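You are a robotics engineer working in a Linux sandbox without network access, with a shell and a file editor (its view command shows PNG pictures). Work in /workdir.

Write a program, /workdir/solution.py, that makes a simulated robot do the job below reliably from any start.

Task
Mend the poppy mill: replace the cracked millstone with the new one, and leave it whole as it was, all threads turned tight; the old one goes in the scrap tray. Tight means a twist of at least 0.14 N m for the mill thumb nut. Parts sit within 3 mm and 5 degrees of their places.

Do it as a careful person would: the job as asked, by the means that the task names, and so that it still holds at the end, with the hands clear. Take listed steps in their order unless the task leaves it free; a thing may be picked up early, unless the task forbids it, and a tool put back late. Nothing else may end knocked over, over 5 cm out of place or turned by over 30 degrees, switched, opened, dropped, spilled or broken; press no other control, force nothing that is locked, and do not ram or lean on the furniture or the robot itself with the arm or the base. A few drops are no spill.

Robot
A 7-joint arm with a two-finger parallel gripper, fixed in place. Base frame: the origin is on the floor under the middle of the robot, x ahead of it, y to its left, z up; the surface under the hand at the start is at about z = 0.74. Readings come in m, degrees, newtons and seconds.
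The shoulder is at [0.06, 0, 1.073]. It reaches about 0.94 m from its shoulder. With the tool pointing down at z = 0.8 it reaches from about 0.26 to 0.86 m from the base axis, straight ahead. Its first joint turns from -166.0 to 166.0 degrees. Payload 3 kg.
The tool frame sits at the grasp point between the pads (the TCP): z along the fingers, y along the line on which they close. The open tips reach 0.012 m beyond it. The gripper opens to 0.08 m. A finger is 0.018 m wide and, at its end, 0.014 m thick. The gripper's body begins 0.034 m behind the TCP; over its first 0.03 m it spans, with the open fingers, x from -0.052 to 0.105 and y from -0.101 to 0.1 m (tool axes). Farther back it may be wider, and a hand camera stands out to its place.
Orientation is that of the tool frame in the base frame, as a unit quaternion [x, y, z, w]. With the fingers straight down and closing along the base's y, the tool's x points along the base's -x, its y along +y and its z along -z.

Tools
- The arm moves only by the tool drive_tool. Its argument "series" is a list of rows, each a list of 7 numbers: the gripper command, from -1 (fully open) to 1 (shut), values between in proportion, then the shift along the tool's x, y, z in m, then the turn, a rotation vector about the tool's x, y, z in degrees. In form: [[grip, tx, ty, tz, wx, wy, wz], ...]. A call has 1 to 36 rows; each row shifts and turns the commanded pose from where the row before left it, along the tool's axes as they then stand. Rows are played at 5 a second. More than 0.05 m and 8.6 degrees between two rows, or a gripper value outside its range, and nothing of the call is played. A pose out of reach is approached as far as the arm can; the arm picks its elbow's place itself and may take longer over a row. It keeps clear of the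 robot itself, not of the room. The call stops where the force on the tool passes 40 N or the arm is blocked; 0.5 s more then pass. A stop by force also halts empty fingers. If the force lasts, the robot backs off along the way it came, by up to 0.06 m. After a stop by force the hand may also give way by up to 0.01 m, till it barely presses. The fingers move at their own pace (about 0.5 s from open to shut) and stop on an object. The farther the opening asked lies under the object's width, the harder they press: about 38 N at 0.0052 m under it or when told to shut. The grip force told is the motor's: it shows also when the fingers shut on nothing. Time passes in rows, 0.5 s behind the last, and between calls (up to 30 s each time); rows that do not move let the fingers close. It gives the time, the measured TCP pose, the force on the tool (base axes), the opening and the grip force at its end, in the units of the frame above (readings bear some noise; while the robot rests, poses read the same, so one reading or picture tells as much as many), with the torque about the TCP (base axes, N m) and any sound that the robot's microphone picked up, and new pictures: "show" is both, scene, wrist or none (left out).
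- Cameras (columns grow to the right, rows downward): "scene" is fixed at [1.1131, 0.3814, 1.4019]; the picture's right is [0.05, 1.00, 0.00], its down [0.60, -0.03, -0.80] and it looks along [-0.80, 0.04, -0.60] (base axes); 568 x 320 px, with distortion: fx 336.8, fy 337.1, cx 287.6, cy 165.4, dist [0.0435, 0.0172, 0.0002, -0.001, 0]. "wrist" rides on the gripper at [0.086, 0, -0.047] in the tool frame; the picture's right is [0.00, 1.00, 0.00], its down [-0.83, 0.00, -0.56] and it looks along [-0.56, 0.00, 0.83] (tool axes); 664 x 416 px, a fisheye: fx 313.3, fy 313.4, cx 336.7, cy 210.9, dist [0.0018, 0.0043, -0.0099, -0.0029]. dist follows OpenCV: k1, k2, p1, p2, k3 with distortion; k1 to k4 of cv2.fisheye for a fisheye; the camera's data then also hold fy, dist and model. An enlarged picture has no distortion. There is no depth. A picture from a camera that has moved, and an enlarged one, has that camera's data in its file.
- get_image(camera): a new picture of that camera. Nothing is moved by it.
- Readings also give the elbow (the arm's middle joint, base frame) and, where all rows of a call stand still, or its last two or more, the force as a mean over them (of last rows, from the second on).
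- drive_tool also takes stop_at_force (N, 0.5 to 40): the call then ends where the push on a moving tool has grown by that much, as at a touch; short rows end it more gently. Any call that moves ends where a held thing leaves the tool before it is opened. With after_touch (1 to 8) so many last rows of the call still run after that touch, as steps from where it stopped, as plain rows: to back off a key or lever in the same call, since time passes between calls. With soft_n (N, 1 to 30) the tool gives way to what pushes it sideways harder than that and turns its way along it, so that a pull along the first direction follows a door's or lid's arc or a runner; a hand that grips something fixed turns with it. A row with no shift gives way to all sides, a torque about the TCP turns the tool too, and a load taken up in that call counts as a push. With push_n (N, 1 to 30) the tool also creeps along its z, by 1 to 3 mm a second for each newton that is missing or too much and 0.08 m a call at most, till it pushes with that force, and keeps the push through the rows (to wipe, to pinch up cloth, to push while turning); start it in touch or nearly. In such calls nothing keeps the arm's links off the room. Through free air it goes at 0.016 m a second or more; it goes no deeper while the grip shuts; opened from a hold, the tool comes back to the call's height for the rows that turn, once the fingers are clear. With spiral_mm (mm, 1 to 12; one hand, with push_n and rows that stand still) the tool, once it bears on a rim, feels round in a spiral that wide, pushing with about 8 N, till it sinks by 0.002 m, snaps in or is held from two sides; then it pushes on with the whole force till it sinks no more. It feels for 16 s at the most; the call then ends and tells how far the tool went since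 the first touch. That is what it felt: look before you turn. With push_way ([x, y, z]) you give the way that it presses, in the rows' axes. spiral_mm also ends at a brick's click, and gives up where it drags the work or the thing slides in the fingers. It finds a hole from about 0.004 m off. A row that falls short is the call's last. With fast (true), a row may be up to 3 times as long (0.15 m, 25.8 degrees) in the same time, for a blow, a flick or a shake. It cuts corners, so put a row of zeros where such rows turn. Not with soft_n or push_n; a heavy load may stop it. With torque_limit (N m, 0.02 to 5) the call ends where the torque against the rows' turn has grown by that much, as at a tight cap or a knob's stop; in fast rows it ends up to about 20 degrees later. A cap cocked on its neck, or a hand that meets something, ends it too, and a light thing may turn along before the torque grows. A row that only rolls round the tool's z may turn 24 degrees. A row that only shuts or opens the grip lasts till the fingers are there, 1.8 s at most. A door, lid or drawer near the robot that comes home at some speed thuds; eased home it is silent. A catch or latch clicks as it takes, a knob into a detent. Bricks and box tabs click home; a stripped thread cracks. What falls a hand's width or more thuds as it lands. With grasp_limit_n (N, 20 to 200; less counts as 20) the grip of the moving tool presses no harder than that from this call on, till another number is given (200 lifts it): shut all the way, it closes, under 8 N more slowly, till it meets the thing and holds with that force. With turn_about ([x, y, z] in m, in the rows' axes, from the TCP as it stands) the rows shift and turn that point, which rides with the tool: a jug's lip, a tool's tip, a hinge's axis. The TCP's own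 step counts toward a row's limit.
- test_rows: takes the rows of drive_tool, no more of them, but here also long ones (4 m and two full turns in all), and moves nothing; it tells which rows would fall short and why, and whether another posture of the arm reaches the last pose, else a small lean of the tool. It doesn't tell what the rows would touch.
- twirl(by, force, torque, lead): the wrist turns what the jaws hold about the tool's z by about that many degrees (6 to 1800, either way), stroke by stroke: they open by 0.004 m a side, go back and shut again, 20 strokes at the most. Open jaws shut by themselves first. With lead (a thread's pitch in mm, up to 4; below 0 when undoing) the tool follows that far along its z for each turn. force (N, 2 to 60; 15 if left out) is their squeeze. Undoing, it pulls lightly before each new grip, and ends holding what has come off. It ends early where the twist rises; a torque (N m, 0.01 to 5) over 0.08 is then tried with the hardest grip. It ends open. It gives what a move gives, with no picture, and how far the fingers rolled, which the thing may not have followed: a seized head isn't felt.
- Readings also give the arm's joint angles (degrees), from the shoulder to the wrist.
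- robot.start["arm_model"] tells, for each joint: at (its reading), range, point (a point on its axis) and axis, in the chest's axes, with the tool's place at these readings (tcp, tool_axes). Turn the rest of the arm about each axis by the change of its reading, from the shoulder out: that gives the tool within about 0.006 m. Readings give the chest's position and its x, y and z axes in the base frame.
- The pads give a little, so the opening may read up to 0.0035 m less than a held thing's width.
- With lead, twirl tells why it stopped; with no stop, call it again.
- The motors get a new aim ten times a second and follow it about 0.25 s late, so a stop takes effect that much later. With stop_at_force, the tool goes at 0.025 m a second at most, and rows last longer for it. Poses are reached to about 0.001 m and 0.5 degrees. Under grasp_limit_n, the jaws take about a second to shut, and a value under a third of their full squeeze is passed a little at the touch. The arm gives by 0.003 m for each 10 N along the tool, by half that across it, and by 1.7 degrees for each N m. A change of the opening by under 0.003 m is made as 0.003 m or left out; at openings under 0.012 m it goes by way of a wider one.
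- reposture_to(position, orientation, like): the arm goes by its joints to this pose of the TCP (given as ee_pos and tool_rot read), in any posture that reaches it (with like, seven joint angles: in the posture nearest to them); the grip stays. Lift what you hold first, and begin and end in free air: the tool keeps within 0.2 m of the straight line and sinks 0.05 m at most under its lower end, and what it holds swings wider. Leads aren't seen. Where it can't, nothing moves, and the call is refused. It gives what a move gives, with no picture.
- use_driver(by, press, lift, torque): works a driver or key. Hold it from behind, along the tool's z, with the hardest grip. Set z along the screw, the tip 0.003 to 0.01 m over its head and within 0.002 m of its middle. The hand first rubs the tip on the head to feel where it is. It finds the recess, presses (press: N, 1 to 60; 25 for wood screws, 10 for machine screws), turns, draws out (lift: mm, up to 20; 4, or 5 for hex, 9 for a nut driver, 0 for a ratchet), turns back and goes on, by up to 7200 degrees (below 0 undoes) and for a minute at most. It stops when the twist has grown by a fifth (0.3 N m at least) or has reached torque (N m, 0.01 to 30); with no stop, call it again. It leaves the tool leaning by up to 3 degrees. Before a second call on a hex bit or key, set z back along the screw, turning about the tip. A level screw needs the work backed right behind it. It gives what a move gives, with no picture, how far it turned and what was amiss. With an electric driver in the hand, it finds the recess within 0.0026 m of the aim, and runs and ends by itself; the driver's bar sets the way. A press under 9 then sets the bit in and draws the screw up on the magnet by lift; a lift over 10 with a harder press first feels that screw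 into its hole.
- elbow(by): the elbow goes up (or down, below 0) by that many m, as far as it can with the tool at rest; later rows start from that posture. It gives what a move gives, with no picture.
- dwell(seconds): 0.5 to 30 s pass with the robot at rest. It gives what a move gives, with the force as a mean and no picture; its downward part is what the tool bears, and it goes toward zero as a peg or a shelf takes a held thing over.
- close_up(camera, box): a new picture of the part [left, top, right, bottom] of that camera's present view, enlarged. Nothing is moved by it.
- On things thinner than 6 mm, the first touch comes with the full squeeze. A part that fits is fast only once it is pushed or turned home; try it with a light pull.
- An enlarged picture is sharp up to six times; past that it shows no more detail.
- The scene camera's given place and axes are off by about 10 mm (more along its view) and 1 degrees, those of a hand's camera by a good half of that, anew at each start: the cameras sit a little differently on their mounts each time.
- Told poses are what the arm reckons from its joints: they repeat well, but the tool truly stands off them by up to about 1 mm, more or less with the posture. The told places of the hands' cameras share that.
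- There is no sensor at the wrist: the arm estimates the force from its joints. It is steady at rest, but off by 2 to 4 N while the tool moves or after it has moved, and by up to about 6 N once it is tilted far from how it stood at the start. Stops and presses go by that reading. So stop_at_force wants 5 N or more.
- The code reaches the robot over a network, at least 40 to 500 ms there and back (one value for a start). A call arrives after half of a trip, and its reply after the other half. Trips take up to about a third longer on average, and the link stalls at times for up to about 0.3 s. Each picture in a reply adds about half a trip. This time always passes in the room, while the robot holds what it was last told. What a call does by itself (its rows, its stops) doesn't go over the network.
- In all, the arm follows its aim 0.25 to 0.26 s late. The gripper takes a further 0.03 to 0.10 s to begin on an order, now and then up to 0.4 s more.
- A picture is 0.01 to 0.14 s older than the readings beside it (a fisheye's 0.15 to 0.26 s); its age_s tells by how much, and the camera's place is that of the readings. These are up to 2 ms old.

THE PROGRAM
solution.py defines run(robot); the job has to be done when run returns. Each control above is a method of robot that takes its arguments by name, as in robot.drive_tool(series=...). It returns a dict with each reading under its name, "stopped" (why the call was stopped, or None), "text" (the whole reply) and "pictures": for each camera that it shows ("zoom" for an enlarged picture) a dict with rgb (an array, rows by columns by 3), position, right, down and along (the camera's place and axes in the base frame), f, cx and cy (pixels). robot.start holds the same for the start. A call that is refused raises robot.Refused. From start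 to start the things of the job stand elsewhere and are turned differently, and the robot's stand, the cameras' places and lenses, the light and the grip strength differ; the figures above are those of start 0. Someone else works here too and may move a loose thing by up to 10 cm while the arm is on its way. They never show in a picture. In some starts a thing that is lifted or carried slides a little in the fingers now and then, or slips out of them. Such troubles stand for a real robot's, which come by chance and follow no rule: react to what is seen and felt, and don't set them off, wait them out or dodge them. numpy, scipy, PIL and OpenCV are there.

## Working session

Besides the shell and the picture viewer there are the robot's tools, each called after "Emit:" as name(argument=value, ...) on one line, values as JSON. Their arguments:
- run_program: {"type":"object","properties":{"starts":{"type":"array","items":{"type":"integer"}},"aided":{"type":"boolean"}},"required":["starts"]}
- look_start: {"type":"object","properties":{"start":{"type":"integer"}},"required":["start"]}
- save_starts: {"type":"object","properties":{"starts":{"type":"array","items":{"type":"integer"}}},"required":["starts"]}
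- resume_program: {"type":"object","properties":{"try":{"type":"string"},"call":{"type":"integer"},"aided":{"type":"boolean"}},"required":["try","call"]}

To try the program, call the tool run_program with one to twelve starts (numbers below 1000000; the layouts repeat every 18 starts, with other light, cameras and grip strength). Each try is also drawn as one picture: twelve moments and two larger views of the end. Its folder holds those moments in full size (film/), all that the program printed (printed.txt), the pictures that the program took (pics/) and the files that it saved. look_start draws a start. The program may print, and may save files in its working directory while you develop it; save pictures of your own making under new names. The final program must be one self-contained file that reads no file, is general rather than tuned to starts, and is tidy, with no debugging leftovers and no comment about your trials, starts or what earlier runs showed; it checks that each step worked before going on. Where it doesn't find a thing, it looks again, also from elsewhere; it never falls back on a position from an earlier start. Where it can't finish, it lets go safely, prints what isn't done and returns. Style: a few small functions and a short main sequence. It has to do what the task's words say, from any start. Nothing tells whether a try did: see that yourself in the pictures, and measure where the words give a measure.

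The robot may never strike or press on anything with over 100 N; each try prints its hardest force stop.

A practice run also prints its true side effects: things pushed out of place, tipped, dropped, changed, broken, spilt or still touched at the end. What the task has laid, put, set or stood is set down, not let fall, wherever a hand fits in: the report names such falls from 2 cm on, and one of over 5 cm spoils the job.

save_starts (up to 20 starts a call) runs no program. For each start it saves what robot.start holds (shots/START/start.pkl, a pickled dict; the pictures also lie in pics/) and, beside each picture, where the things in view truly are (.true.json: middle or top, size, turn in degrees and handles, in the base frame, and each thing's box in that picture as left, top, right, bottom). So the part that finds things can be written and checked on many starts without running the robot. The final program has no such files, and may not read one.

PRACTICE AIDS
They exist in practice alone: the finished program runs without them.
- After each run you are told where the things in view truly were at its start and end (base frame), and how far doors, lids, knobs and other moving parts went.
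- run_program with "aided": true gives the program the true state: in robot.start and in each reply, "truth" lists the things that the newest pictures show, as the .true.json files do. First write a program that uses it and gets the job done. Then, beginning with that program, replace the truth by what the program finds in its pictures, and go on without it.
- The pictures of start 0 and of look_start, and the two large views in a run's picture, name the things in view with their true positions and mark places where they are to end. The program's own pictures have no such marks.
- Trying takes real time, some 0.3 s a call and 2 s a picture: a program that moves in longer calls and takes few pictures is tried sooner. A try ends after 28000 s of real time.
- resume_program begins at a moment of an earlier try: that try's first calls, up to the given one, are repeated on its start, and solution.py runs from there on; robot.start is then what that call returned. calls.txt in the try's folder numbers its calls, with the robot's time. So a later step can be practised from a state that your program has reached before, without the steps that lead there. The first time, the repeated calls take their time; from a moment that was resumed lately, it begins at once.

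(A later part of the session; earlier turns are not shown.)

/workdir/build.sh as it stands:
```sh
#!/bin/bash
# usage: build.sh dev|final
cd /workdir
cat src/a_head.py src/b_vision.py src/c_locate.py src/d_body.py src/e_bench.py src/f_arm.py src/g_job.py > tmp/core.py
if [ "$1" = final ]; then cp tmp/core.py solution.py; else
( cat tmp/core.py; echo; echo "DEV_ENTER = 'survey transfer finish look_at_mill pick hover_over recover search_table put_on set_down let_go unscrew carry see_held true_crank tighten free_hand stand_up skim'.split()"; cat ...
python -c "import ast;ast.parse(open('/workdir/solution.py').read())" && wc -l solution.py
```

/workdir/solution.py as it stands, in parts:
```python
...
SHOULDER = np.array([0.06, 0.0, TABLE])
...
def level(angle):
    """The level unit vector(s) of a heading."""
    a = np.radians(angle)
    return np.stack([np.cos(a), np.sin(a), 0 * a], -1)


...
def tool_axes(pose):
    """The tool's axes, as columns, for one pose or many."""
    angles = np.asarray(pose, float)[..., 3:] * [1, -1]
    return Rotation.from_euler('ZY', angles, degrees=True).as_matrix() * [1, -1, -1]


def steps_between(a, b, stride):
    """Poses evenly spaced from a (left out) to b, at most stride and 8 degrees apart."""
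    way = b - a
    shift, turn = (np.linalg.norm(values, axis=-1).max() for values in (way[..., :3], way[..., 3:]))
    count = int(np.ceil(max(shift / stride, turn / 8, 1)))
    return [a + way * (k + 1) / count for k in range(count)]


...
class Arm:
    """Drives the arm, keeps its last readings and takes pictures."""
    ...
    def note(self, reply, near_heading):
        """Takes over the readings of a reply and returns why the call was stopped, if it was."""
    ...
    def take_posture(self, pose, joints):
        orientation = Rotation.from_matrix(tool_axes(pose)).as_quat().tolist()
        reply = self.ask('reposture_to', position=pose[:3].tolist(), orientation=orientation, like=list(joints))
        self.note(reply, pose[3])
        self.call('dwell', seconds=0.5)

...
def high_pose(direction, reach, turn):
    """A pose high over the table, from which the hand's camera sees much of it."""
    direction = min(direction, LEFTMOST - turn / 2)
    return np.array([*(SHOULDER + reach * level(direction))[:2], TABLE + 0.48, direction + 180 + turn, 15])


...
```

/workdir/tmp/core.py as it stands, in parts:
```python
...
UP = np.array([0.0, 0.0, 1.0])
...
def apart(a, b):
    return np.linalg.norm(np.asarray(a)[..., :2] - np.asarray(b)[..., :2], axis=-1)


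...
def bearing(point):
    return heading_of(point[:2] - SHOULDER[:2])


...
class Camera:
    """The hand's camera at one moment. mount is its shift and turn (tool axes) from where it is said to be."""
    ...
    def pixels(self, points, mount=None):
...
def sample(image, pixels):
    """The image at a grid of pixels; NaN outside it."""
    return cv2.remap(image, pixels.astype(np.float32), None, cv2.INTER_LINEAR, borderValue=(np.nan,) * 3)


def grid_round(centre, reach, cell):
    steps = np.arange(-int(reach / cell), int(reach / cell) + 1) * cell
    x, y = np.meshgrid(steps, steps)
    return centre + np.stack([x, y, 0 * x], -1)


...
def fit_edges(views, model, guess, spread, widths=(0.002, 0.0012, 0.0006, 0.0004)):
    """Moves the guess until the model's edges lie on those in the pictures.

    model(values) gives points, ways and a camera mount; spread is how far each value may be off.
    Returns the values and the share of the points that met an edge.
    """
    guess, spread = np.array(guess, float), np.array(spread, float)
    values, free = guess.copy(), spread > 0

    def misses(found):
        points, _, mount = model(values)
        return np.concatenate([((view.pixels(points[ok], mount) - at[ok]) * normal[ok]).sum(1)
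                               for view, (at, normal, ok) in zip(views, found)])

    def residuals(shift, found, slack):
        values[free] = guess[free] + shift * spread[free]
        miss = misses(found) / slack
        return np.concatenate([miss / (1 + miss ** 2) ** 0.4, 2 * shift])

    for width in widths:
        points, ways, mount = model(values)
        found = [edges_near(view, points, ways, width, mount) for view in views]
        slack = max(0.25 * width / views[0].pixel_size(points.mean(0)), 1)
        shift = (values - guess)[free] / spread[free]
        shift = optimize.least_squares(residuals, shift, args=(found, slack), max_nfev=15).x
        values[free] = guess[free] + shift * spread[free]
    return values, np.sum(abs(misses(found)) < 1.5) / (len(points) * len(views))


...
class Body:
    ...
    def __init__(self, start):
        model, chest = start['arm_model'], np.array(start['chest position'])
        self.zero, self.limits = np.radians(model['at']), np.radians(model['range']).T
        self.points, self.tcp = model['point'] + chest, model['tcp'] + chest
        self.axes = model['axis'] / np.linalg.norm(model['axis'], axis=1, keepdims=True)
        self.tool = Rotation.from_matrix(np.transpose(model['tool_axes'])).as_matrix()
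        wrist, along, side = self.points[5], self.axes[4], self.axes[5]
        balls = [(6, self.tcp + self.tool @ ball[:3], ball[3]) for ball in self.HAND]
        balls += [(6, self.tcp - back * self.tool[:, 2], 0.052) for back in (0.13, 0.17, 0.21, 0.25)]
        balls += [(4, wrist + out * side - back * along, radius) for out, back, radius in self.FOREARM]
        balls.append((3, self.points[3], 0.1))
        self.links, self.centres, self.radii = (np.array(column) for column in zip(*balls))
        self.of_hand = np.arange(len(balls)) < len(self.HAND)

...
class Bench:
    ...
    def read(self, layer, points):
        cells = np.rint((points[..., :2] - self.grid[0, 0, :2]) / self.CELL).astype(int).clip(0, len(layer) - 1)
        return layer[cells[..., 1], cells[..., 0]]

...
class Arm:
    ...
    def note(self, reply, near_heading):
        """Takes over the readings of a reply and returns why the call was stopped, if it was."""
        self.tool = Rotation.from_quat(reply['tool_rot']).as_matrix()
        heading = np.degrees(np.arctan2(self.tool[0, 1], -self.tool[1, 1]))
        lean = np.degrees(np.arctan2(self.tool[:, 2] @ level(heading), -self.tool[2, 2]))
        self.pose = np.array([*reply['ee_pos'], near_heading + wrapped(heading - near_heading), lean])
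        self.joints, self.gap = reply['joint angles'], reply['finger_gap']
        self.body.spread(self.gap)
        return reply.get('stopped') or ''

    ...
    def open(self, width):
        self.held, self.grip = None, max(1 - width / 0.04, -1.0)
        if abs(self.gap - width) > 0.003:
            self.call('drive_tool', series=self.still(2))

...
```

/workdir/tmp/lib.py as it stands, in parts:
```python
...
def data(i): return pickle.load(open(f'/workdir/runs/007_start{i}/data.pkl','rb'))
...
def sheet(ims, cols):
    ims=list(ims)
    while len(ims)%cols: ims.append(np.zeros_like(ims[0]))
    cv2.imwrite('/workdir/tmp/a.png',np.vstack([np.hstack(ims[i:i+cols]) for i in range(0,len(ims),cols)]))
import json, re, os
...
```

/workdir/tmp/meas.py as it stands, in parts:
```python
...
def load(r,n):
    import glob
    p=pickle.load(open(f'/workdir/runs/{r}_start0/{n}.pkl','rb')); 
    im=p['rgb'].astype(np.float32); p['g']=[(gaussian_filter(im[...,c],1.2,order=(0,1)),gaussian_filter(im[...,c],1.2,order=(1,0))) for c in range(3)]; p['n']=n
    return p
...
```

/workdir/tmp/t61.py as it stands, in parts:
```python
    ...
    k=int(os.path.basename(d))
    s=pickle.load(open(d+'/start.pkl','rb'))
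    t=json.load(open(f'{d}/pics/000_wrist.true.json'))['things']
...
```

Emit:
run_program(starts=[52,1050,1137,1002,1060,1078,1073,1084,1046,1091,1089,1097], aided=false)

```text
start 52: the program ran to its end; ended at 873 s after 292 calls; force stops 0; side effects: none; picture: runs/041_start52/film.png
truly, at the start (base frame, m): poppy mill middle [0.229, 0.606, 0.82], turned -23.0 degrees; new millstone middle [0.02, 0.655, 0.765], turned 3.0 degrees; brass seed cup middle [0.229, 0.606, 0.853], turned -23.0 degrees; mill crank middle [0.261, 0.604, 0.889], turned -3.0 degrees; mill thumb nut middle [0.229, 0.606, 0.893], turned -23.0 degrees; cracked millstone middle [0.229, 0.606, 0.815], turned -23.0 degrees; scrap top [0.517, 0.589, 0.744], turned 26.0 degrees
truly, at the end (base frame, m): poppy mill middle [0.229, 0.606, 0.82], turned -23.0 degrees; new millstone middle [0.228, 0.606, 0.815], turned 3.0 degrees; brass seed cup middle [0.228, 0.605, 0.853], turned 56.0 degrees; mill crank middle [0.26, 0.603, 0.889], turned -4.0 degrees; mill thumb nut middle [0.229, 0.606, 0.893], turned 47.0 degrees; cracked millstone middle [0.521, 0.59, 0.765], turned -102.0 degrees; scrap top [0.517, 0.589, 0.744], turned 26.0 degrees
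The mill is mended.

start 1050: the program ran to its end; ended at 946 s after 331 calls; force stops 0; side effects: none; picture: runs/041_start1050/film.png
truly, at the start (base frame, m): poppy mill middle [0.206, 0.507, 0.82], turned 10.0 degrees; new millstone middle [-0.015, 0.537, 0.765], turned 19.0 degrees; brass seed cup middle [0.206, 0.507, 0.853], turned 10.0 degrees; mill crank middle [0.234, 0.523, 0.889], turned 30.0 degrees; mill thumb nut middle [0.206, 0.507, 0.893], turned 10.0 degrees; cracked millstone middle [0.206, 0.507, 0.815], turned 10.0 degrees; scrap top [0.494, 0.502, 0.744], turned -21.0 degrees; small wooden tray middle [-0.015, 0.537, 0.746], turned 19.0 degrees
truly, at the end (base frame, m): poppy mill middle [0.206, 0.507, 0.82], turned 10.0 degrees; new millstone middle [-0.015, 0.537, 0.765], turned 19.0 degrees; brass seed cup middle [-0.044, 0.822, 0.757], turned 109.0 degrees; mill crank middle [0.035, 0.381, 0.76], turned -170.0 degrees; mill thumb nut middle [-0.093, 0.703, 0.748], turned -42.0 degrees; cracked millstone middle [0.499, 0.503, 0.765], turned 30.0 degrees; scrap top [0.494, 0.502, 0.744], turned -21.0 degrees
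truly, parts that move: sliding patio door slides from 0 (shut) to 950 (open) mm: 950 at the start, 950 to 950 on the way, 950 at the end
Trouble: the cracked millstone is not seen where it was put.
Trouble: the cracked millstone is not found.
Trouble: the cracked millstone is not found.
Trouble: the cracked millstone is not found.
Trouble: the cracked millstone is not found.
Trouble: the cracked millstone is not found.
Not done: put the cracked millstone in the scrap tray; put on the new millstone; put on the seed cup; put on the crank; screw on the thumb nut; tighten the thumb nut.

start 1137: the program ran to its end; ended at 984 s after 280 calls; force stops 0; side effects: none; picture: runs/041_start1137/film.png
truly, at the start (base frame, m): poppy mill middle [0.601, 0.2, 0.82], turned -41.0 degrees; new millstone middle [0.361, 0.413, 0.765], turned -10.0 degrees; brass seed cup middle [0.601, 0.2, 0.853], turned -41.0 degrees; mill crank middle [0.632, 0.188, 0.889], turned -21.0 degrees; mill thumb nut middle [0.601, 0.2, 0.893], turned -41.0 degrees; cracked millstone middle [0.601, 0.2, 0.815], turned -41.0 degrees; scrap top [0.778, -0.014, 0.744], turned -43.0 degrees
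truly, at the end (base frame, m): poppy mill middle [0.601, 0.2, 0.82], turned -41.0 degrees; new millstone middle [0.602, 0.199, 0.815], turned -50.0 degrees; brass seed cup middle [0.601, 0.199, 0.853], turned -22.0 degrees; mill crank middle [0.631, 0.189, 0.889], turned -21.0 degrees; mill thumb nut middle [0.601, 0.2, 0.893], turned 156.0 degrees; cracked millstone middle [0.782, -0.016, 0.765], turned -141.0 degrees; scrap top [0.778, -0.014, 0.744], turned -43.0 degrees
truly, parts that move: sliding patio door slides from 0 (shut) to 950 (open) mm: 950 at the start, 950 to 950 on the way, 950 at the end
The mill is mended.

start 1002: the program ran to its end; ended at 937 s after 285 calls; force stops 0; side effects: none; picture: runs/041_start1002/film.png
truly, at the start (base frame, m): poppy mill middle [0.333, 0.692, 0.82], turned 1.0 degrees; new millstone middle [0.141, 0.567, 0.765], turned -16.0 degrees; brass seed cup middle [0.333, 0.692, 0.853], turned 1.0 degrees; mill crank middle [0.363, 0.704, 0.889], turned 21.0 degrees; mill thumb nut middle [0.333, 0.692, 0.893], turned 1.0 degrees; cracked millstone middle [0.333, 0.692, 0.815], turned 1.0 degrees; scrap top [0.605, 0.659, 0.744], turned 9.0 degrees
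truly, at the end (base frame, m): poppy mill middle [0.333, 0.692, 0.82], turned 1.0 degrees; new millstone middle [0.332, 0.693, 0.815], turned -112.0 degrees; brass seed cup middle [0.333, 0.692, 0.853], turned -19.0 degrees; mill crank middle [0.363, 0.704, 0.889], turned 21.0 degrees; mill thumb nut middle [0.333, 0.692, 0.893], turned -150.0 degrees; cracked millstone middle [0.605, 0.661, 0.765], turned -58.0 degrees; scrap top [0.605, 0.659, 0.744], turned 9.0 degrees
The mill is mended.

start 1060: the program ran to its end; ended at 9 s after 7 calls; force stops 0; side effects: none; picture: runs/041_start1060/film.png
truly, at the start (base frame, m): poppy mill middle [0.229, 0.606, 0.82], turned -23.0 degrees; new millstone middle [0.02, 0.655, 0.765], turned 3.0 degrees; brass seed cup middle [0.229, 0.606, 0.853], turned -23.0 degrees; mill crank middle [0.261, 0.604, 0.889], turned -3.0 degrees; mill thumb nut middle [0.229, 0.606, 0.893], turned -23.0 degrees; cracked millstone middle [0.229, 0.606, 0.815], turned -23.0 degrees; scrap top [0.517, 0.589, 0.744], turned 26.0 degrees
truly, at the end (base frame, m): poppy mill middle [0.229, 0.606, 0.82], turned -23.0 degrees; new millstone middle [0.02, 0.655, 0.765], turned 3.0 degrees; brass seed cup middle [0.229, 0.606, 0.853], turned -23.0 degrees; mill crank middle [0.261, 0.604, 0.889], turned -3.0 degrees; mill thumb nut middle [0.229, 0.606, 0.893], turned -23.0 degrees; cracked millstone middle [0.229, 0.606, 0.815], turned -23.0 degrees; scrap top [0.517, 0.589, 0.744], turned 26.0 degrees
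Trouble: the arm did not get there (out of reach).
Trouble: the arm did not get there (out of reach).
Trouble: the arm did not get there (out of reach).
Trouble: the arm did not get there (out of reach).
Trouble: the arm did not get there (out of reach).
Trouble: the arm did not get there (out of reach).
Not done: look the table over; take off the thumb nut; take off the crank; take off the seed cup; put the cracked millstone in the scrap tray; put on the new millstone; put on the seed cup; put on the crank; screw on the thumb nut; tighten the thumb nut.

start 1078: the program ran to its end; ended at 893 s after 293 calls; force stops 0; side effects: none; picture: runs/041_start1078/film.png
truly, at the start (base frame, m): poppy mill middle [0.229, 0.606, 0.82], turned -23.0 degrees; new millstone middle [0.02, 0.655, 0.765], turned 3.0 degrees; brass seed cup middle [0.229, 0.606, 0.853], turned -23.0 degrees; mill crank middle [0.261, 0.604, 0.889], turned -3.0 degrees; mill thumb nut middle [0.229, 0.606, 0.893], turned -23.0 degrees; cracked millstone middle [0.229, 0.606, 0.815], turned -23.0 degrees; scrap top [0.517, 0.589, 0.744], turned 26.0 degrees; small wooden tray middle [0.02, 0.655, 0.746], turned 3.0 degrees
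truly, at the end (base frame, m): poppy mill middle [0.229, 0.605, 0.82], turned -23.0 degrees; new millstone middle [0.229, 0.606, 0.815], turned 24.0 degrees; brass seed cup middle [0.228, 0.606, 0.853], turned -83.0 degrees; mill crank middle [0.261, 0.604, 0.889], turned -3.0 degrees; mill thumb nut middle [0.229, 0.605, 0.893], turned 69.0 degrees; cracked millstone middle [0.517, 0.589, 0.765], turned -124.0 degrees; scrap top [0.517, 0.589, 0.744], turned 26.0 degrees
The mill is mended.

start 1073: the program ran to its end; ended at 882 s after 294 calls; force stops 0; side effects: none; picture: runs/041_start1073/film.png
truly, at the start (base frame, m): poppy mill middle [0.319, 0.526, 0.82], turned 26.0 degrees; new millstone middle [0.044, 0.555, 0.765], turned -3.0 degrees; brass seed cup middle [0.319, 0.526, 0.853], turned 26.0 degrees; mill crank middle [0.342, 0.549, 0.889], turned 46.0 degrees; mill thumb nut middle [0.319, 0.526, 0.893], turned 26.0 degrees; cracked millstone middle [0.319, 0.526, 0.815], turned 26.0 degrees; scrap top [0.59, 0.429, 0.744], turned 33.0 degrees; small wooden tray middle [0.044, 0.555, 0.746], turned -3.0 degrees; sliding patio door middle [-0.295, 0.856, 1.022], slid to 0.95 (shut 0.0, open 0.95)
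truly, at the end (base frame, m): poppy mill middle [0.319, 0.526, 0.82], turned 26.0 degrees; new millstone middle [0.32, 0.526, 0.815], turned 97.0 degrees; brass seed cup middle [0.32, 0.526, 0.853], turned 3.0 degrees; mill crank middle [0.342, 0.549, 0.889], turned 46.0 degrees; mill thumb nut middle [0.319, 0.526, 0.893], turned 116.0 degrees; cracked millstone middle [0.592, 0.43, 0.765], turned 66.0 degrees; scrap top [0.59, 0.429, 0.744], turned 33.0 degrees
truly, parts that move: sliding patio door slides from 0 (shut) to 950 (open) mm: 950 at the start, 950 to 950 on the way, 950 at the end
The mill is mended.

start 1084: the program ran to its end; ended at 963 s after 292 calls; force stops 0; side effects: none; picture: runs/041_start1084/film.png
truly, at the start (base frame, m): poppy mill middle [0.627, 0.19, 0.82], turned -106.0 degrees; new millstone middle [0.399, 0.433, 0.765], turned -13.0 degrees; brass seed cup middle [0.627, 0.19, 0.853], turned -106.0 degrees; mill crank middle [0.63, 0.158, 0.889], turned -86.0 degrees; mill thumb nut middle [0.627, 0.19, 0.893], turned -106.0 degrees; cracked millstone middle [0.627, 0.19, 0.815], turned -106.0 degrees; scrap top [0.865, 0.041, 0.744], turned -45.0 degrees
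truly, at the end (base frame, m): poppy mill middle [0.627, 0.19, 0.82], turned -106.0 degrees; new millstone middle [0.627, 0.19, 0.815], turned 66.0 degrees; brass seed cup middle [0.627, 0.19, 0.853], turned -107.0 degrees; mill crank middle [0.629, 0.158, 0.889], turned -87.0 degrees; mill thumb nut middle [0.627, 0.19, 0.893], turned 106.0 degrees; cracked millstone middle [0.864, 0.042, 0.765], turned 135.0 degrees; scrap top [0.865, 0.041, 0.744], turned -45.0 degrees
The mill is mended.

start 1046: the program ran to its end; ended at 971 s after 291 calls; force stops 0; side effects: none; picture: runs/041_start1046/film.png
truly, at the start (base frame, m): poppy mill middle [0.282, 0.51, 0.82], turned 9.0 degrees; new millstone middle [0.055, 0.568, 0.765], turned 4.0 degrees; brass seed cup middle [0.282, 0.51, 0.853], turned 9.0 degrees; mill crank middle [0.31, 0.525, 0.889], turned 29.0 degrees; mill thumb nut middle [0.282, 0.51, 0.893], turned 9.0 degrees; cracked millstone middle [0.282, 0.51, 0.815], turned 9.0 degrees; scrap top [0.651, 0.554, 0.744], turned -14.0 degrees; small wooden tray middle [0.055, 0.568, 0.746], turned 4.0 degrees
truly, at the end (base frame, m): poppy mill middle [0.281, 0.508, 0.82], turned 9.0 degrees; new millstone middle [0.281, 0.508, 0.815], turned 21.0 degrees; brass seed cup middle [0.281, 0.508, 0.853], turned -31.0 degrees; mill crank middle [0.309, 0.524, 0.889], turned 29.0 degrees; mill thumb nut middle [0.281, 0.508, 0.893], turned 111.0 degrees; cracked millstone middle [0.654, 0.554, 0.765], turned 49.0 degrees; scrap top [0.651, 0.554, 0.744], turned -14.0 degrees
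The mill is mended.

start 1091: the program ran to its end; ended at 908 s after 301 calls; force stops 0; side effects: none; picture: runs/041_start1091/film.png
truly, at the start (base frame, m): poppy mill middle [0.319, 0.526, 0.82], turned 26.0 degrees; new millstone middle [0.044, 0.555, 0.765], turned -3.0 degrees; brass seed cup middle [0.319, 0.526, 0.853], turned 26.0 degrees; mill crank middle [0.342, 0.549, 0.889], turned 46.0 degrees; mill thumb nut middle [0.319, 0.526, 0.893], turned 26.0 degrees; cracked millstone middle [0.319, 0.526, 0.815], turned 26.0 degrees; scrap top [0.59, 0.429, 0.744], turned 33.0 degrees
truly, at the end (base frame, m): poppy mill middle [0.319, 0.526, 0.82], turned 26.0 degrees; new millstone middle [0.319, 0.526, 0.815], turned 95.0 degrees; brass seed cup middle [0.32, 0.525, 0.853], turned 5.0 degrees; mill crank middle [0.342, 0.549, 0.889], turned 46.0 degrees; mill thumb nut middle [0.319, 0.526, 0.893], turned 137.0 degrees; cracked millstone middle [0.592, 0.429, 0.765], turned 66.0 degrees; scrap top [0.59, 0.429, 0.744], turned 33.0 degrees
The mill is mended.

start 1089: the program ran to its end; ended at 878 s after 294 calls; force stops 0; side effects: none; picture: runs/041_start1089/film.png
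truly, at the start (base frame, m): poppy mill middle [0.278, 0.545, 0.82], turned -44.0 degrees; new millstone middle [-0.015, 0.707, 0.765], turned -61.0 degrees; brass seed cup middle [0.278, 0.545, 0.853], turned -44.0 degrees; mill crank middle [0.307, 0.532, 0.889], turned -24.0 degrees; mill thumb nut middle [0.278, 0.545, 0.893], turned -44.0 degrees; cracked millstone middle [0.278, 0.545, 0.815], turned -44.0 degrees; scrap top [0.502, 0.372, 0.744], turned -70.0 degrees
truly, at the end (base frame, m): poppy mill middle [0.278, 0.545, 0.82], turned -44.0 degrees; new millstone middle [0.278, 0.545, 0.815], turned -41.0 degrees; brass seed cup middle [0.278, 0.545, 0.853], turned -4.0 degrees; mill crank middle [0.307, 0.532, 0.889], turned -25.0 degrees; mill thumb nut middle [0.278, 0.545, 0.893], turned 145.0 degrees; cracked millstone middle [0.506, 0.369, 0.765], turned -44.0 degrees; scrap top [0.502, 0.372, 0.744], turned -70.0 degrees
The mill is mended.

start 1097: the program ran to its end; ended at 1864 s after 643 calls; force stops 0; side effects: none; picture: runs/041_start1097/film.png
truly, at the start (base frame, m): poppy mill middle [0.339, 0.522, 0.82], turned -1.0 degrees; new millstone middle [0.023, 0.6, 0.765], turned 12.0 degrees; brass seed cup middle [0.339, 0.522, 0.853], turned -1.0 degrees; mill crank middle [0.37, 0.532, 0.889], turned 19.0 degrees; mill thumb nut middle [0.339, 0.522, 0.893], turned -1.0 degrees; cracked millstone middle [0.339, 0.522, 0.815], turned -1.0 degrees; scrap top [0.598, 0.496, 0.744], turned 32.0 degrees; small wooden tray middle [0.023, 0.6, 0.746], turned 12.0 degrees
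truly, at the end (base frame, m): poppy mill middle [0.339, 0.522, 0.82], turned -1.0 degrees; new millstone middle [0.339, 0.522, 0.815], turned 32.0 degrees; brass seed cup middle [0.339, 0.521, 0.853], turned -119.0 degrees; mill crank middle [0.37, 0.532, 0.889], turned 18.0 degrees; mill thumb nut middle [0.339, 0.522, 0.893], turned -60.0 degrees; cracked millstone middle [0.604, 0.498, 0.765], turned -121.0 degrees; scrap top [0.598, 0.496, 0.744], turned 32.0 degrees
Trouble: the crank slipped out of the fingers.
Trouble: the crank slipped out of the fingers.
Trouble: the seed cup slipped out of the fingers.
Trouble: the thumb nut is not seen where it was put.
Trouble: the thumb nut is not found.
Trouble: the thumb nut is not seen in the fingers.
The mill is mended.
```

```bash
cd /workdir; cut -c1-250 runs/041_start1060/log.txt | head -20; echo ------; grep -n "!!\|>> transfer" runs/041_start1050/log.txt | head -30; echo -----; grep -n "!!\|>> transfer" runs/041_start1097/log.txt | head -70
```

```text
>> survey 0
#1 t2.0 drive_tool {'series': 13} p[-0.0874, 0.3652, 1.1757] h-163.0 l3.4 gap0.08 G0.1 F[-0.1, 0.8, -0.7] T[-0.22, -0.11, 0.12] q[30.0, -63.0, 50.0, 128.0, 46.0, 102.0, 52.0] 
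  !! TROUBLE ('the arm did not get there (out of reach)',)
>> survey 1
#2 t4.0 drive_tool {'series': 13} p[-0.0681, 0.3677, 1.1802] h-155.6 l4.3 gap0.08 G0.1 F[0.1, 0.5, 0.2] T[-0.19, -0.1, -0.06] q[-7.0, -97.0, 40.0, 123.0, 66.0, 138.0, 19.0] 
  !! TROUBLE ('the arm did not get there (out of reach)',)
>> survey 2
#3 t4.8 drive_tool {'series': 15} p[-0.0683, 0.3676, 1.1802] h-155.7 l4.3 gap0.08 G0.0 F[-0.3, 0.6, 0.3] T[-0.21, -0.14, -0.06] q[-7.0, -97.0, 40.0, 123.0, 66.0, 138.0, 19.0] 
  !! TROUBLE ('the arm did not get there (out of reach)',)
>> survey 3
#4 t5.6 drive_tool {'series': 16} p[-0.0683, 0.3676, 1.1802] h-155.7 l4.3 gap0.08 G0.1 F[0.1, 0.6, 0.3] T[-0.2, -0.1, -0.05] q[-7.0, -97.0, 40.0, 123.0, 66.0, 138.0, 19.0] 
  !! TROUBLE ('the arm did not get there (out of reach)',)
>> survey 4
#5 t6.4 drive_tool {'series': 17} p[-0.0683, 0.3676, 1.1802] h-155.7 l4.3 gap0.08 G0.1 F[-0.1, 0.5, 0.2] T[-0.2, -0.11, -0.05] q[-7.0, -97.0, 40.0, 123.0, 66.0, 138.0, 19.0] 
  !! TROUBLE ('the arm did not get there (out of reach)',)
>> survey 5
#6 t7.2 drive_tool {'series': 18} p[-0.0683, 0.3676, 1.1802] h-155.7 l4.3 gap0.08 G0.0 F[0.1, 0.6, 0.4] T[-0.21, -0.1, -0.05] q[-7.0, -97.0, 40.0, 123.0, 66.0, 138.0, 19.0] 
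  !! TROUBLE ('the arm did not get there (out of reach)',)
>> free_hand
#7 t8.5 drive_tool {'series': 3, 'stop_at_force': 15} p[-0.0683, 0.3676, 1.1802] h-155.7 l4.3 gap0.08 G0.2 F[0.1, 0.7, 0.4] T[-0.22, -0.11, -0.05] q[-7.0, -97.0, 40.0, 123.0, 66.0, 138.0, 19.0] 
------
40:>> transfer 0 thumb nut table
107:>> transfer 0 crank table
147:>> transfer 0 seed cup table
182:>> transfer 0 cracked millstone scrap
230:  !! TROUBLE ('the cracked millstone is not seen where it was put',)
231:>> transfer 1 cracked millstone scrap
298:  !! TROUBLE ('the cracked millstone is not found',)
299:>> transfer 2 cracked millstone scrap
364:  !! TROUBLE ('the cracked millstone is not found',)
365:>> transfer 3 cracked millstone scrap
430:  !! TROUBLE ('the cracked millstone is not found',)
431:>> transfer 4 cracked millstone scrap
496:  !! TROUBLE ('the cracked millstone is not found',)
497:>> transfer 5 cracked millstone scrap
562:  !! TROUBLE ('the cracked millstone is not found',)
-----
41:>> transfer 0 thumb nut table
114:>> transfer 0 crank table
140:  !! TROUBLE ('the crank slipped out of the fingers',)
141:>> transfer 1 crank table
227:  !! TROUBLE ('the crank slipped out of the fingers',)
228:>> transfer 2 crank table
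298:>> transfer 0 seed cup table
335:>> transfer 0 cracked millstone scrap
376:>> transfer 0 new millstone mill
413:>> transfer 0 seed cup mill
429:  !! TROUBLE ('the seed cup slipped out of the fingers',)
430:>> transfer 1 seed cup mill
510:>> transfer 0 crank mill
551:>> transfer 0 thumb nut mill
609:  !! TROUBLE ('the thumb nut is not seen where it was put',)
610:>> transfer 1 thumb nut mill
670:  !! TROUBLE ('the thumb nut is not found',)
671:>> transfer 2 thumb nut mill
750:  !! TROUBLE ('the thumb nut is not seen in the fingers',)
751:>> transfer 3 thumb nut mill
```

View /workdir/runs/041_start1060/film.png

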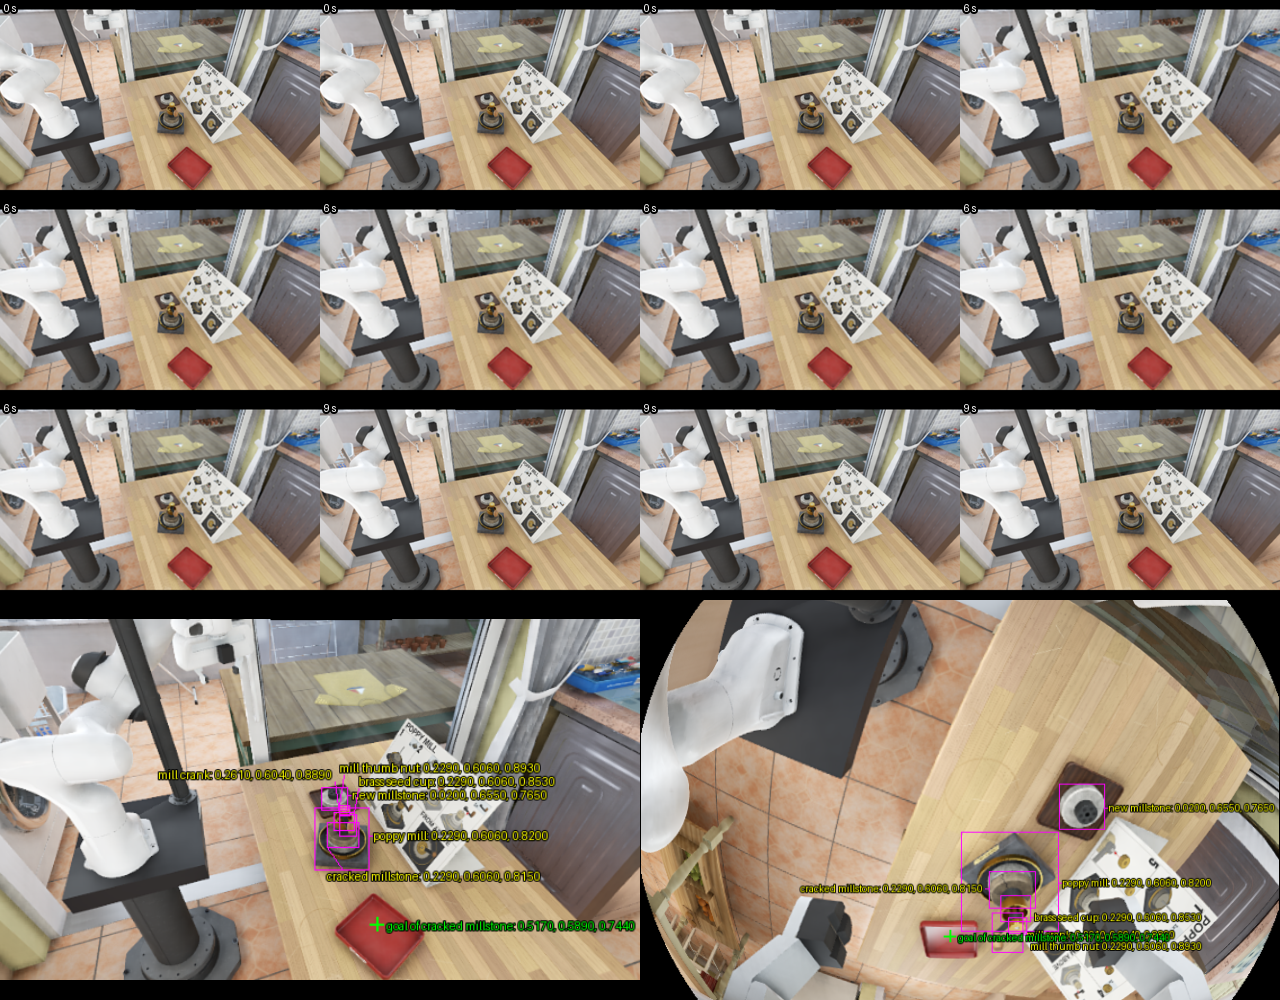

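```bash
cd /workdir && cat > tmp/t62.py <<'EOF'
import pickle,glob,os,json,numpy as np,sys,cv2
sys.path.insert(0,'.')
exec(open('tmp/core.py').read())
rows=[]
for d in sorted(glob.glob('shots/*'),key=lambda p:int(os.path.basename(p))):
    k=int(os.path.basename(d))
    s=pickle.load(open(d+'/start.pkl','rb'))
    p=np.array(s['ee_pos'])
    rows.append((s['elbow'][0],k,round(bearing(p)),np.round(p,2).tolist(),np.round(s['joint angles']).astype(int).tolist(),np.round(s['elbow'],2).tolist()))
rows.sort()
for r in rows[:12]: print(*r[1:])
s=pickle.load(open('shots/1060/start.pkl','rb'))
print(np.round(np.array(s['arm_model']['point'])+s['chest position'],3))
ims=[]
for k in [r[1] for r in rows[:6]]:
    s=pickle.load(open(f'shots/{k}/start.pkl','rb'))
    v=Camera(s['pictures']['scene'],np.eye(3),np.zeros(6))
    im=s['pictures']['scene']['rgb'][...,::-1].copy()
    cv2.putText(im,str(k),(5,20),0,.7,(0,0,255),2)
    ims.append(im)
cv2.imwrite('tmp/a.png',np.vstack([np.hstack(ims[:3]),np.hstack(ims[3:])]))
# mast foot from two wrist pictures
for k,px in ((52,(160,105)),):
    s=pickle.load(open(f'shots/{k}/start.pkl','rb'))
    v=Camera(s['pictures']['wrist'],np.eye(3),np.zeros(6))
    g=grid_round(np.array([0,0,.74]),.4,.002); e=np.linalg.norm(v.pixels(g)-px,axis=-1); print('mast foot',g.reshape(-1,3)[e.argmin()])
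EOF
python tmp/t62.py
```

```text
1035 48 [0.29, 0.25, 1.14] [0, -52, 36, 143, 28, 84, 20] [-0.15, 0.05, 1.32]
10 -35 [0.33, -0.19, 1.16] [-15, -44, -15, 143, -10, 80, -24] [-0.1, 0.02, 1.36]
1072 -24 [0.36, -0.13, 1.13] [-12, -43, -10, 148, -7, 75, -17] [-0.1, 0.02, 1.36]
1060 120 [-0.15, 0.36, 1.16] [57, -44, 48, 130, 31, 84, 92] [-0.09, -0.12, 1.34]
1036 -8 [0.39, -0.05, 1.12] [-3, -42, -4, 149, -3, 72, -5] [-0.09, 0.0, 1.36]
1139 6 [0.4, 0.03, 1.16] [4, -40, 1, 142, 1, 78, 5] [-0.08, -0.01, 1.37]
1088 12 [0.4, 0.07, 1.15] [10, -38, 2, 142, 1, 75, 11] [-0.07, -0.02, 1.37]
1040 21 [0.37, 0.12, 1.11] [28, -40, -6, 150, -4, 70, 25] [-0.06, -0.08, 1.37]
1084 -32 [0.35, -0.18, 1.07] [-28, -38, -4, 155, -3, 63, -30] [-0.06, 0.06, 1.37]
1034 18 [0.4, 0.11, 1.1] [17, -37, 1, 148, 1, 68, 17] [-0.06, -0.03, 1.38]
5 9 [0.41, 0.06, 1.09] [9, -36, 0, 150, 0, 66, 9] [-0.06, -0.02, 1.38]
1090 -35 [0.34, -0.2, 1.08] [-29, -38, -5, 153, -4, 65, -32] [-0.06, 0.06, 1.37]
[[ 0.06  -0.     1.073]
 [ 0.06  -0.     1.073]
 [-0.06  -0.185  1.299]
 [-0.089 -0.118  1.338]
 [-0.143  0.269  1.372]
 [-0.143  0.269  1.372]
 [-0.146  0.357  1.264]]
mast foot [-0.162  0.16   0.74 ]
```

View /workdir/tmp/a.png

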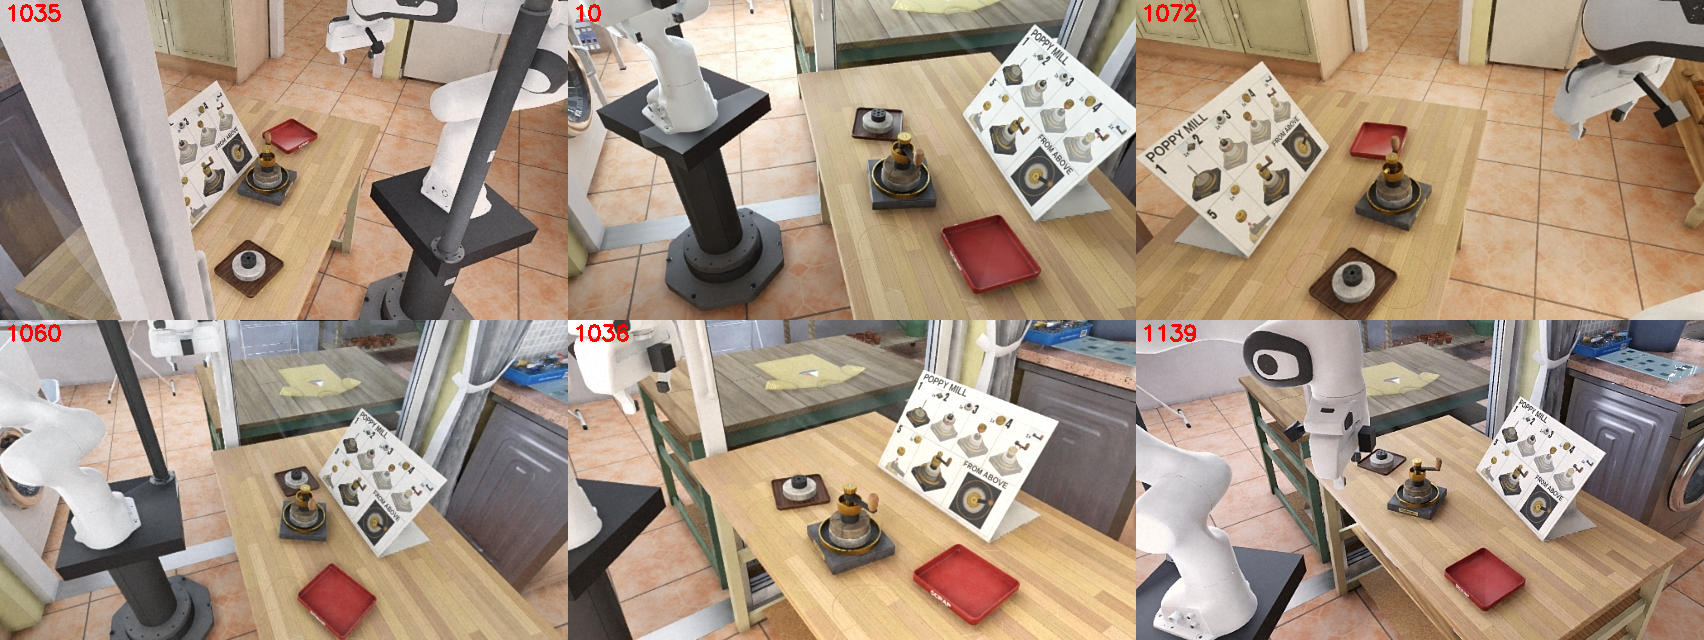

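```bash
cd /workdir && cat > tmp/t63.py <<'EOF'
import pickle,glob,os,json,numpy as np,sys,cv2
sys.path.insert(0,'.')
exec(open('tmp/core.py').read())
def px(v,g):
    place,axes=v.place(); r=(g-place)@axes; d=v.data
    if d.get('model')=='fisheye': return v.pixels(g)
    x,y=r[...,0]/r[...,2],r[...,1]/r[...,2]; k=d['dist']; r2=x*x+y*y; s=1+k[0]*r2+k[1]*r2*r2
    o=np.stack([x*s*d['f']+d['cx'],y*s*d.get('fy',d['f'])+d['cy']],-1); o[(r[...,2]<=0)|(r2>2)]=-1e3
    return o
tiles=[]
for d in sorted(glob.glob('shots/*'),key=lambda p:(int(os.path.basename(p))%18,int(os.path.basename(p)))):
    k=int(os.path.basename(d))
    s=pickle.load(open(d+'/start.pkl','rb'))
    g=grid_round(np.array([0,0,.74]),.3,.004)[::-1]
    best=None
    for cam in ('scene','wrist'):
        v=Camera(s['pictures'][cam],np.eye(3),np.zeros(6))
        im=sample(v.data['rgb'].astype(np.float32),px(v,g))
        core=apart(g,UP)<.24
        ok=(np.nan_to_num(im).sum(2)>8)[core].mean()
        if best is None or ok>best[0]+.02: best=ok,im,cam
    if best[0]<.93: continue
    im=np.nan_to_num(best[1]); im=(255*(im/255)**.6).astype(np.uint8)[...,::-1].copy()
    cv2.putText(im,f'{k} L{k%18}',(2,12),0,.42,(0,0,255),1)
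    cv2.drawMarker(im,(75,75),(0,255,0),0,8)
    tiles.append(im)
print(len(tiles))
tiles=tiles[:84]
tiles+=[tiles[0]*0]*(-len(tiles)%12)
cv2.imwrite('tmp/a.png',np.vstack([np.hstack(tiles[i:i+12]) for i in range(0,len(tiles),12)]))
EOF
python tmp/t63.py
```

```text
94
```

View /workdir/tmp/a.png

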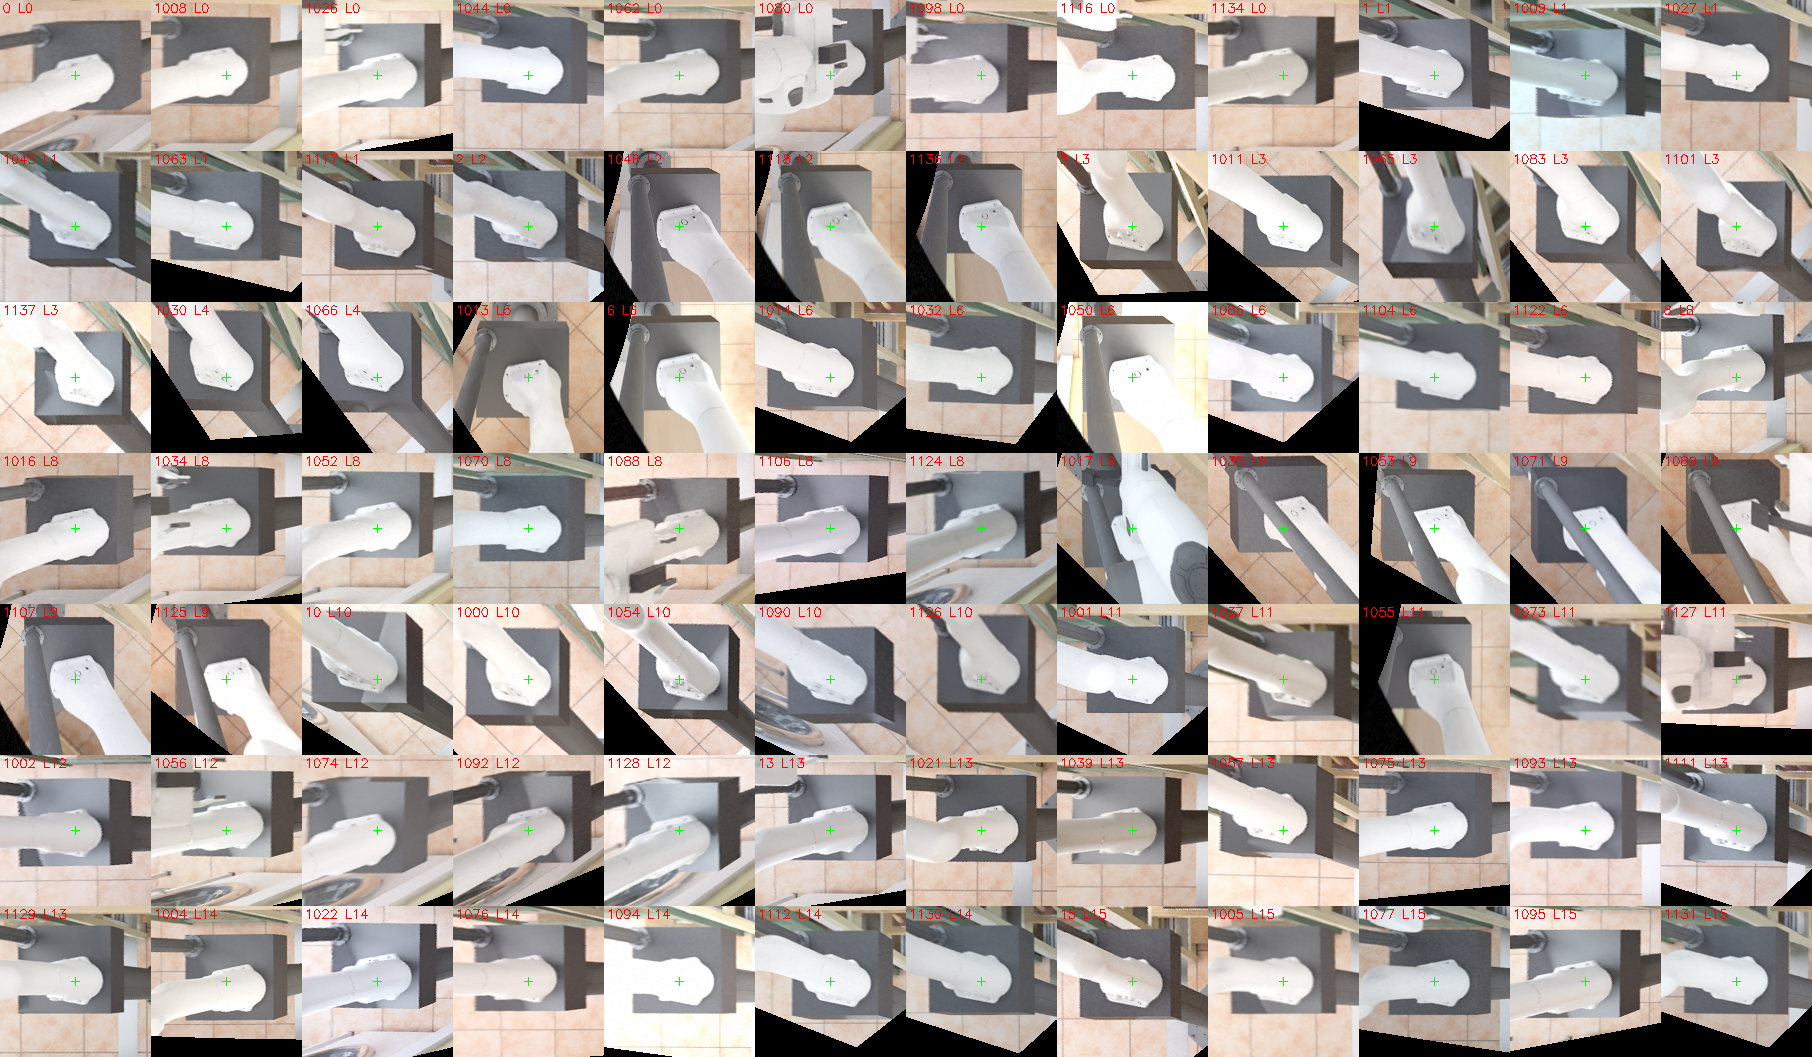

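```bash
cd /workdir && cat > tmp/t64.py <<'EOF'
exec(open('tmp/t63.py').read().split('tiles=[]')[0])
ims=[]
for k in (52,1060,1035,1071,1017,1089):
    s=pickle.load(open(f'shots/{k}/start.pkl','rb'))
    v=Camera(s['pictures']['scene'],np.eye(3),np.zeros(6))
    im=v.data['rgb'][...,::-1].copy()
    for z in np.arange(.74,1.8,.1):
        p=px(v,np.array([[-.16,.16,z]]))[0]
        cv2.circle(im,tuple(int(x) for x in p),2,(0,0,255),-1); cv2.putText(im,'%.2f'%z,(int(p[0])+4,int(p[1])),0,.3,(0,0,255))
    P=np.array(s['arm_model']['point'])+s['chest position']
    for a,b in zip(px(v,P)[:-1],px(v,P)[1:]):
        if min(a.min(),b.min())>-900: cv2.line(im,tuple(int(x) for x in a),tuple(int(x) for x in b),(0,200,0),1)
    cv2.putText(im,str(k),(5,310),0,.7,(0,0,255),2)
    ims.append(im)
cv2.imwrite('tmp/a.png',np.vstack([np.hstack(ims[:3]),np.hstack(ims[3:])]))
EOF
python tmp/t64.py
```

```text
(no output)
```

View /workdir/tmp/a.png

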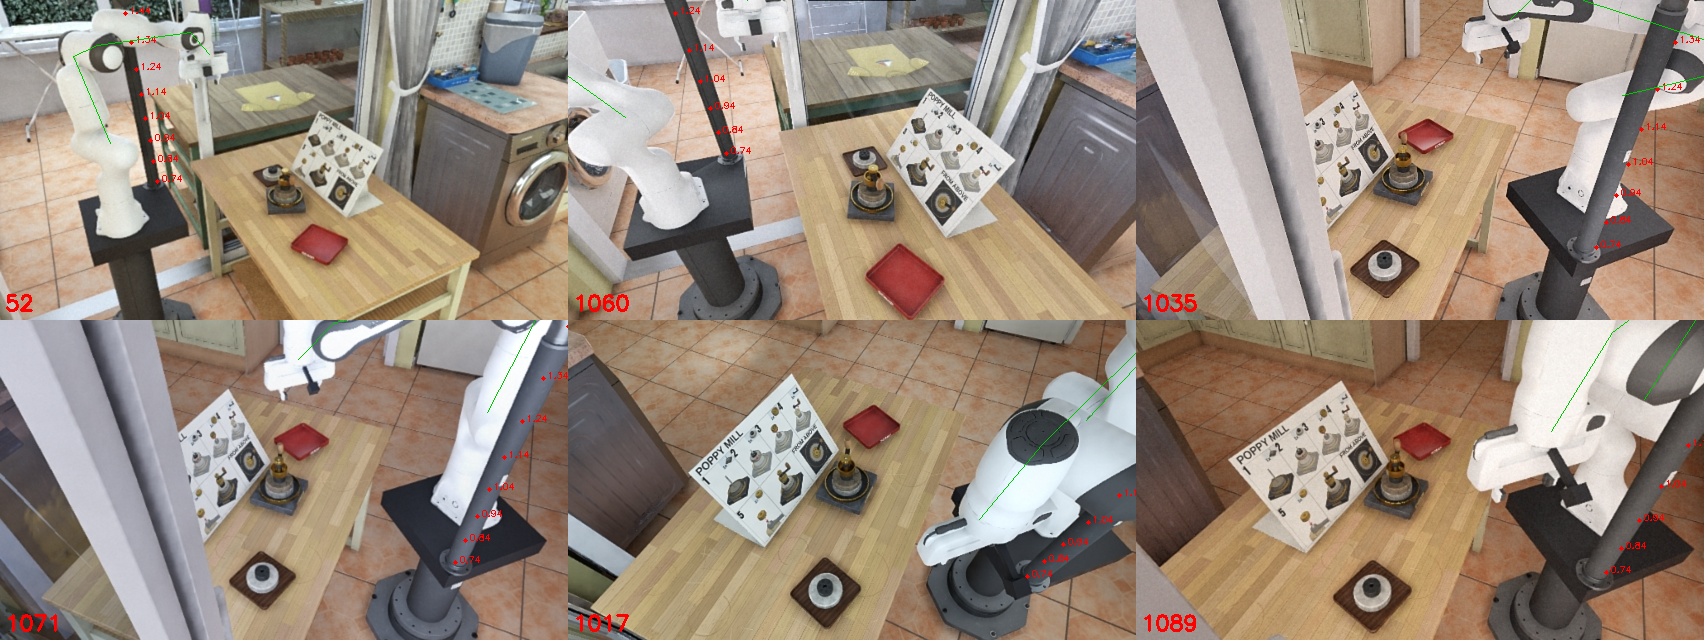

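```bash
cd /workdir && cat > tmp/x6.py <<'EOF'

def run(robot):
    arm = Arm(robot)
    def rows_to(goal):
        poses, rows, place, axes = steps_between(arm.pose, goal, 0.04), [], arm.pose[:3], arm.tool
        for pose in poses:
            turn = Rotation.from_matrix(axes.T @ tool_axes(pose)).as_rotvec(degrees=True)
            rows.append([-1, *(axes.T @ (pose[:3] - place)).tolist(), *turn.tolist()])
            place, axes = pose[:3], tool_axes(pose)
        return rows[:36]
    def goal_of(pose):
        here = arm.pose
        turns = np.round((here[3] - bearing(here) - 225) / 360) - np.round((pose[3] - bearing(pose) - 225) / 360)
        return pose + [0, 0, 0, 360 * turns, 0]
    def tests():
        print('pose', arm.pose.round(3).tolist(), arm.joints)
        for name, g in (('80', goal_of(high_pose(80, .4, 0))), ('80 far', goal_of(high_pose(80, .5, 0))), ('level', np.array([*(SHOULDER+.45*level(80))[:2], *arm.pose[2:]])),
                        ('out', arm.pose + [*(.1*level(bearing(arm.pose))), 0, 0]), ('up', arm.pose + [0,0,.1,0,0])):
            print(name, robot.test_rows(series=rows_to(g))['text'][:170].replace('\n', ' | '))
    tests()
    r = robot.elbow(by=0.2); arm.note(r, arm.pose[3]); print('elbow', r['elbow'], r['stopped'], r['text'].splitlines()[-5:-2])
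    tests()
    try:
        arm.take_posture(high_pose(80, .4, 0), [80, -20, 0, 117, 0, 100, 0]); print('reposture', arm.pose.round(3).tolist(), arm.joints)
    except Trouble as t:
        print(t)
EOF
./build.sh final && cat tmp/x6.py >> solution.py
```

```text
1343 solution.py
```

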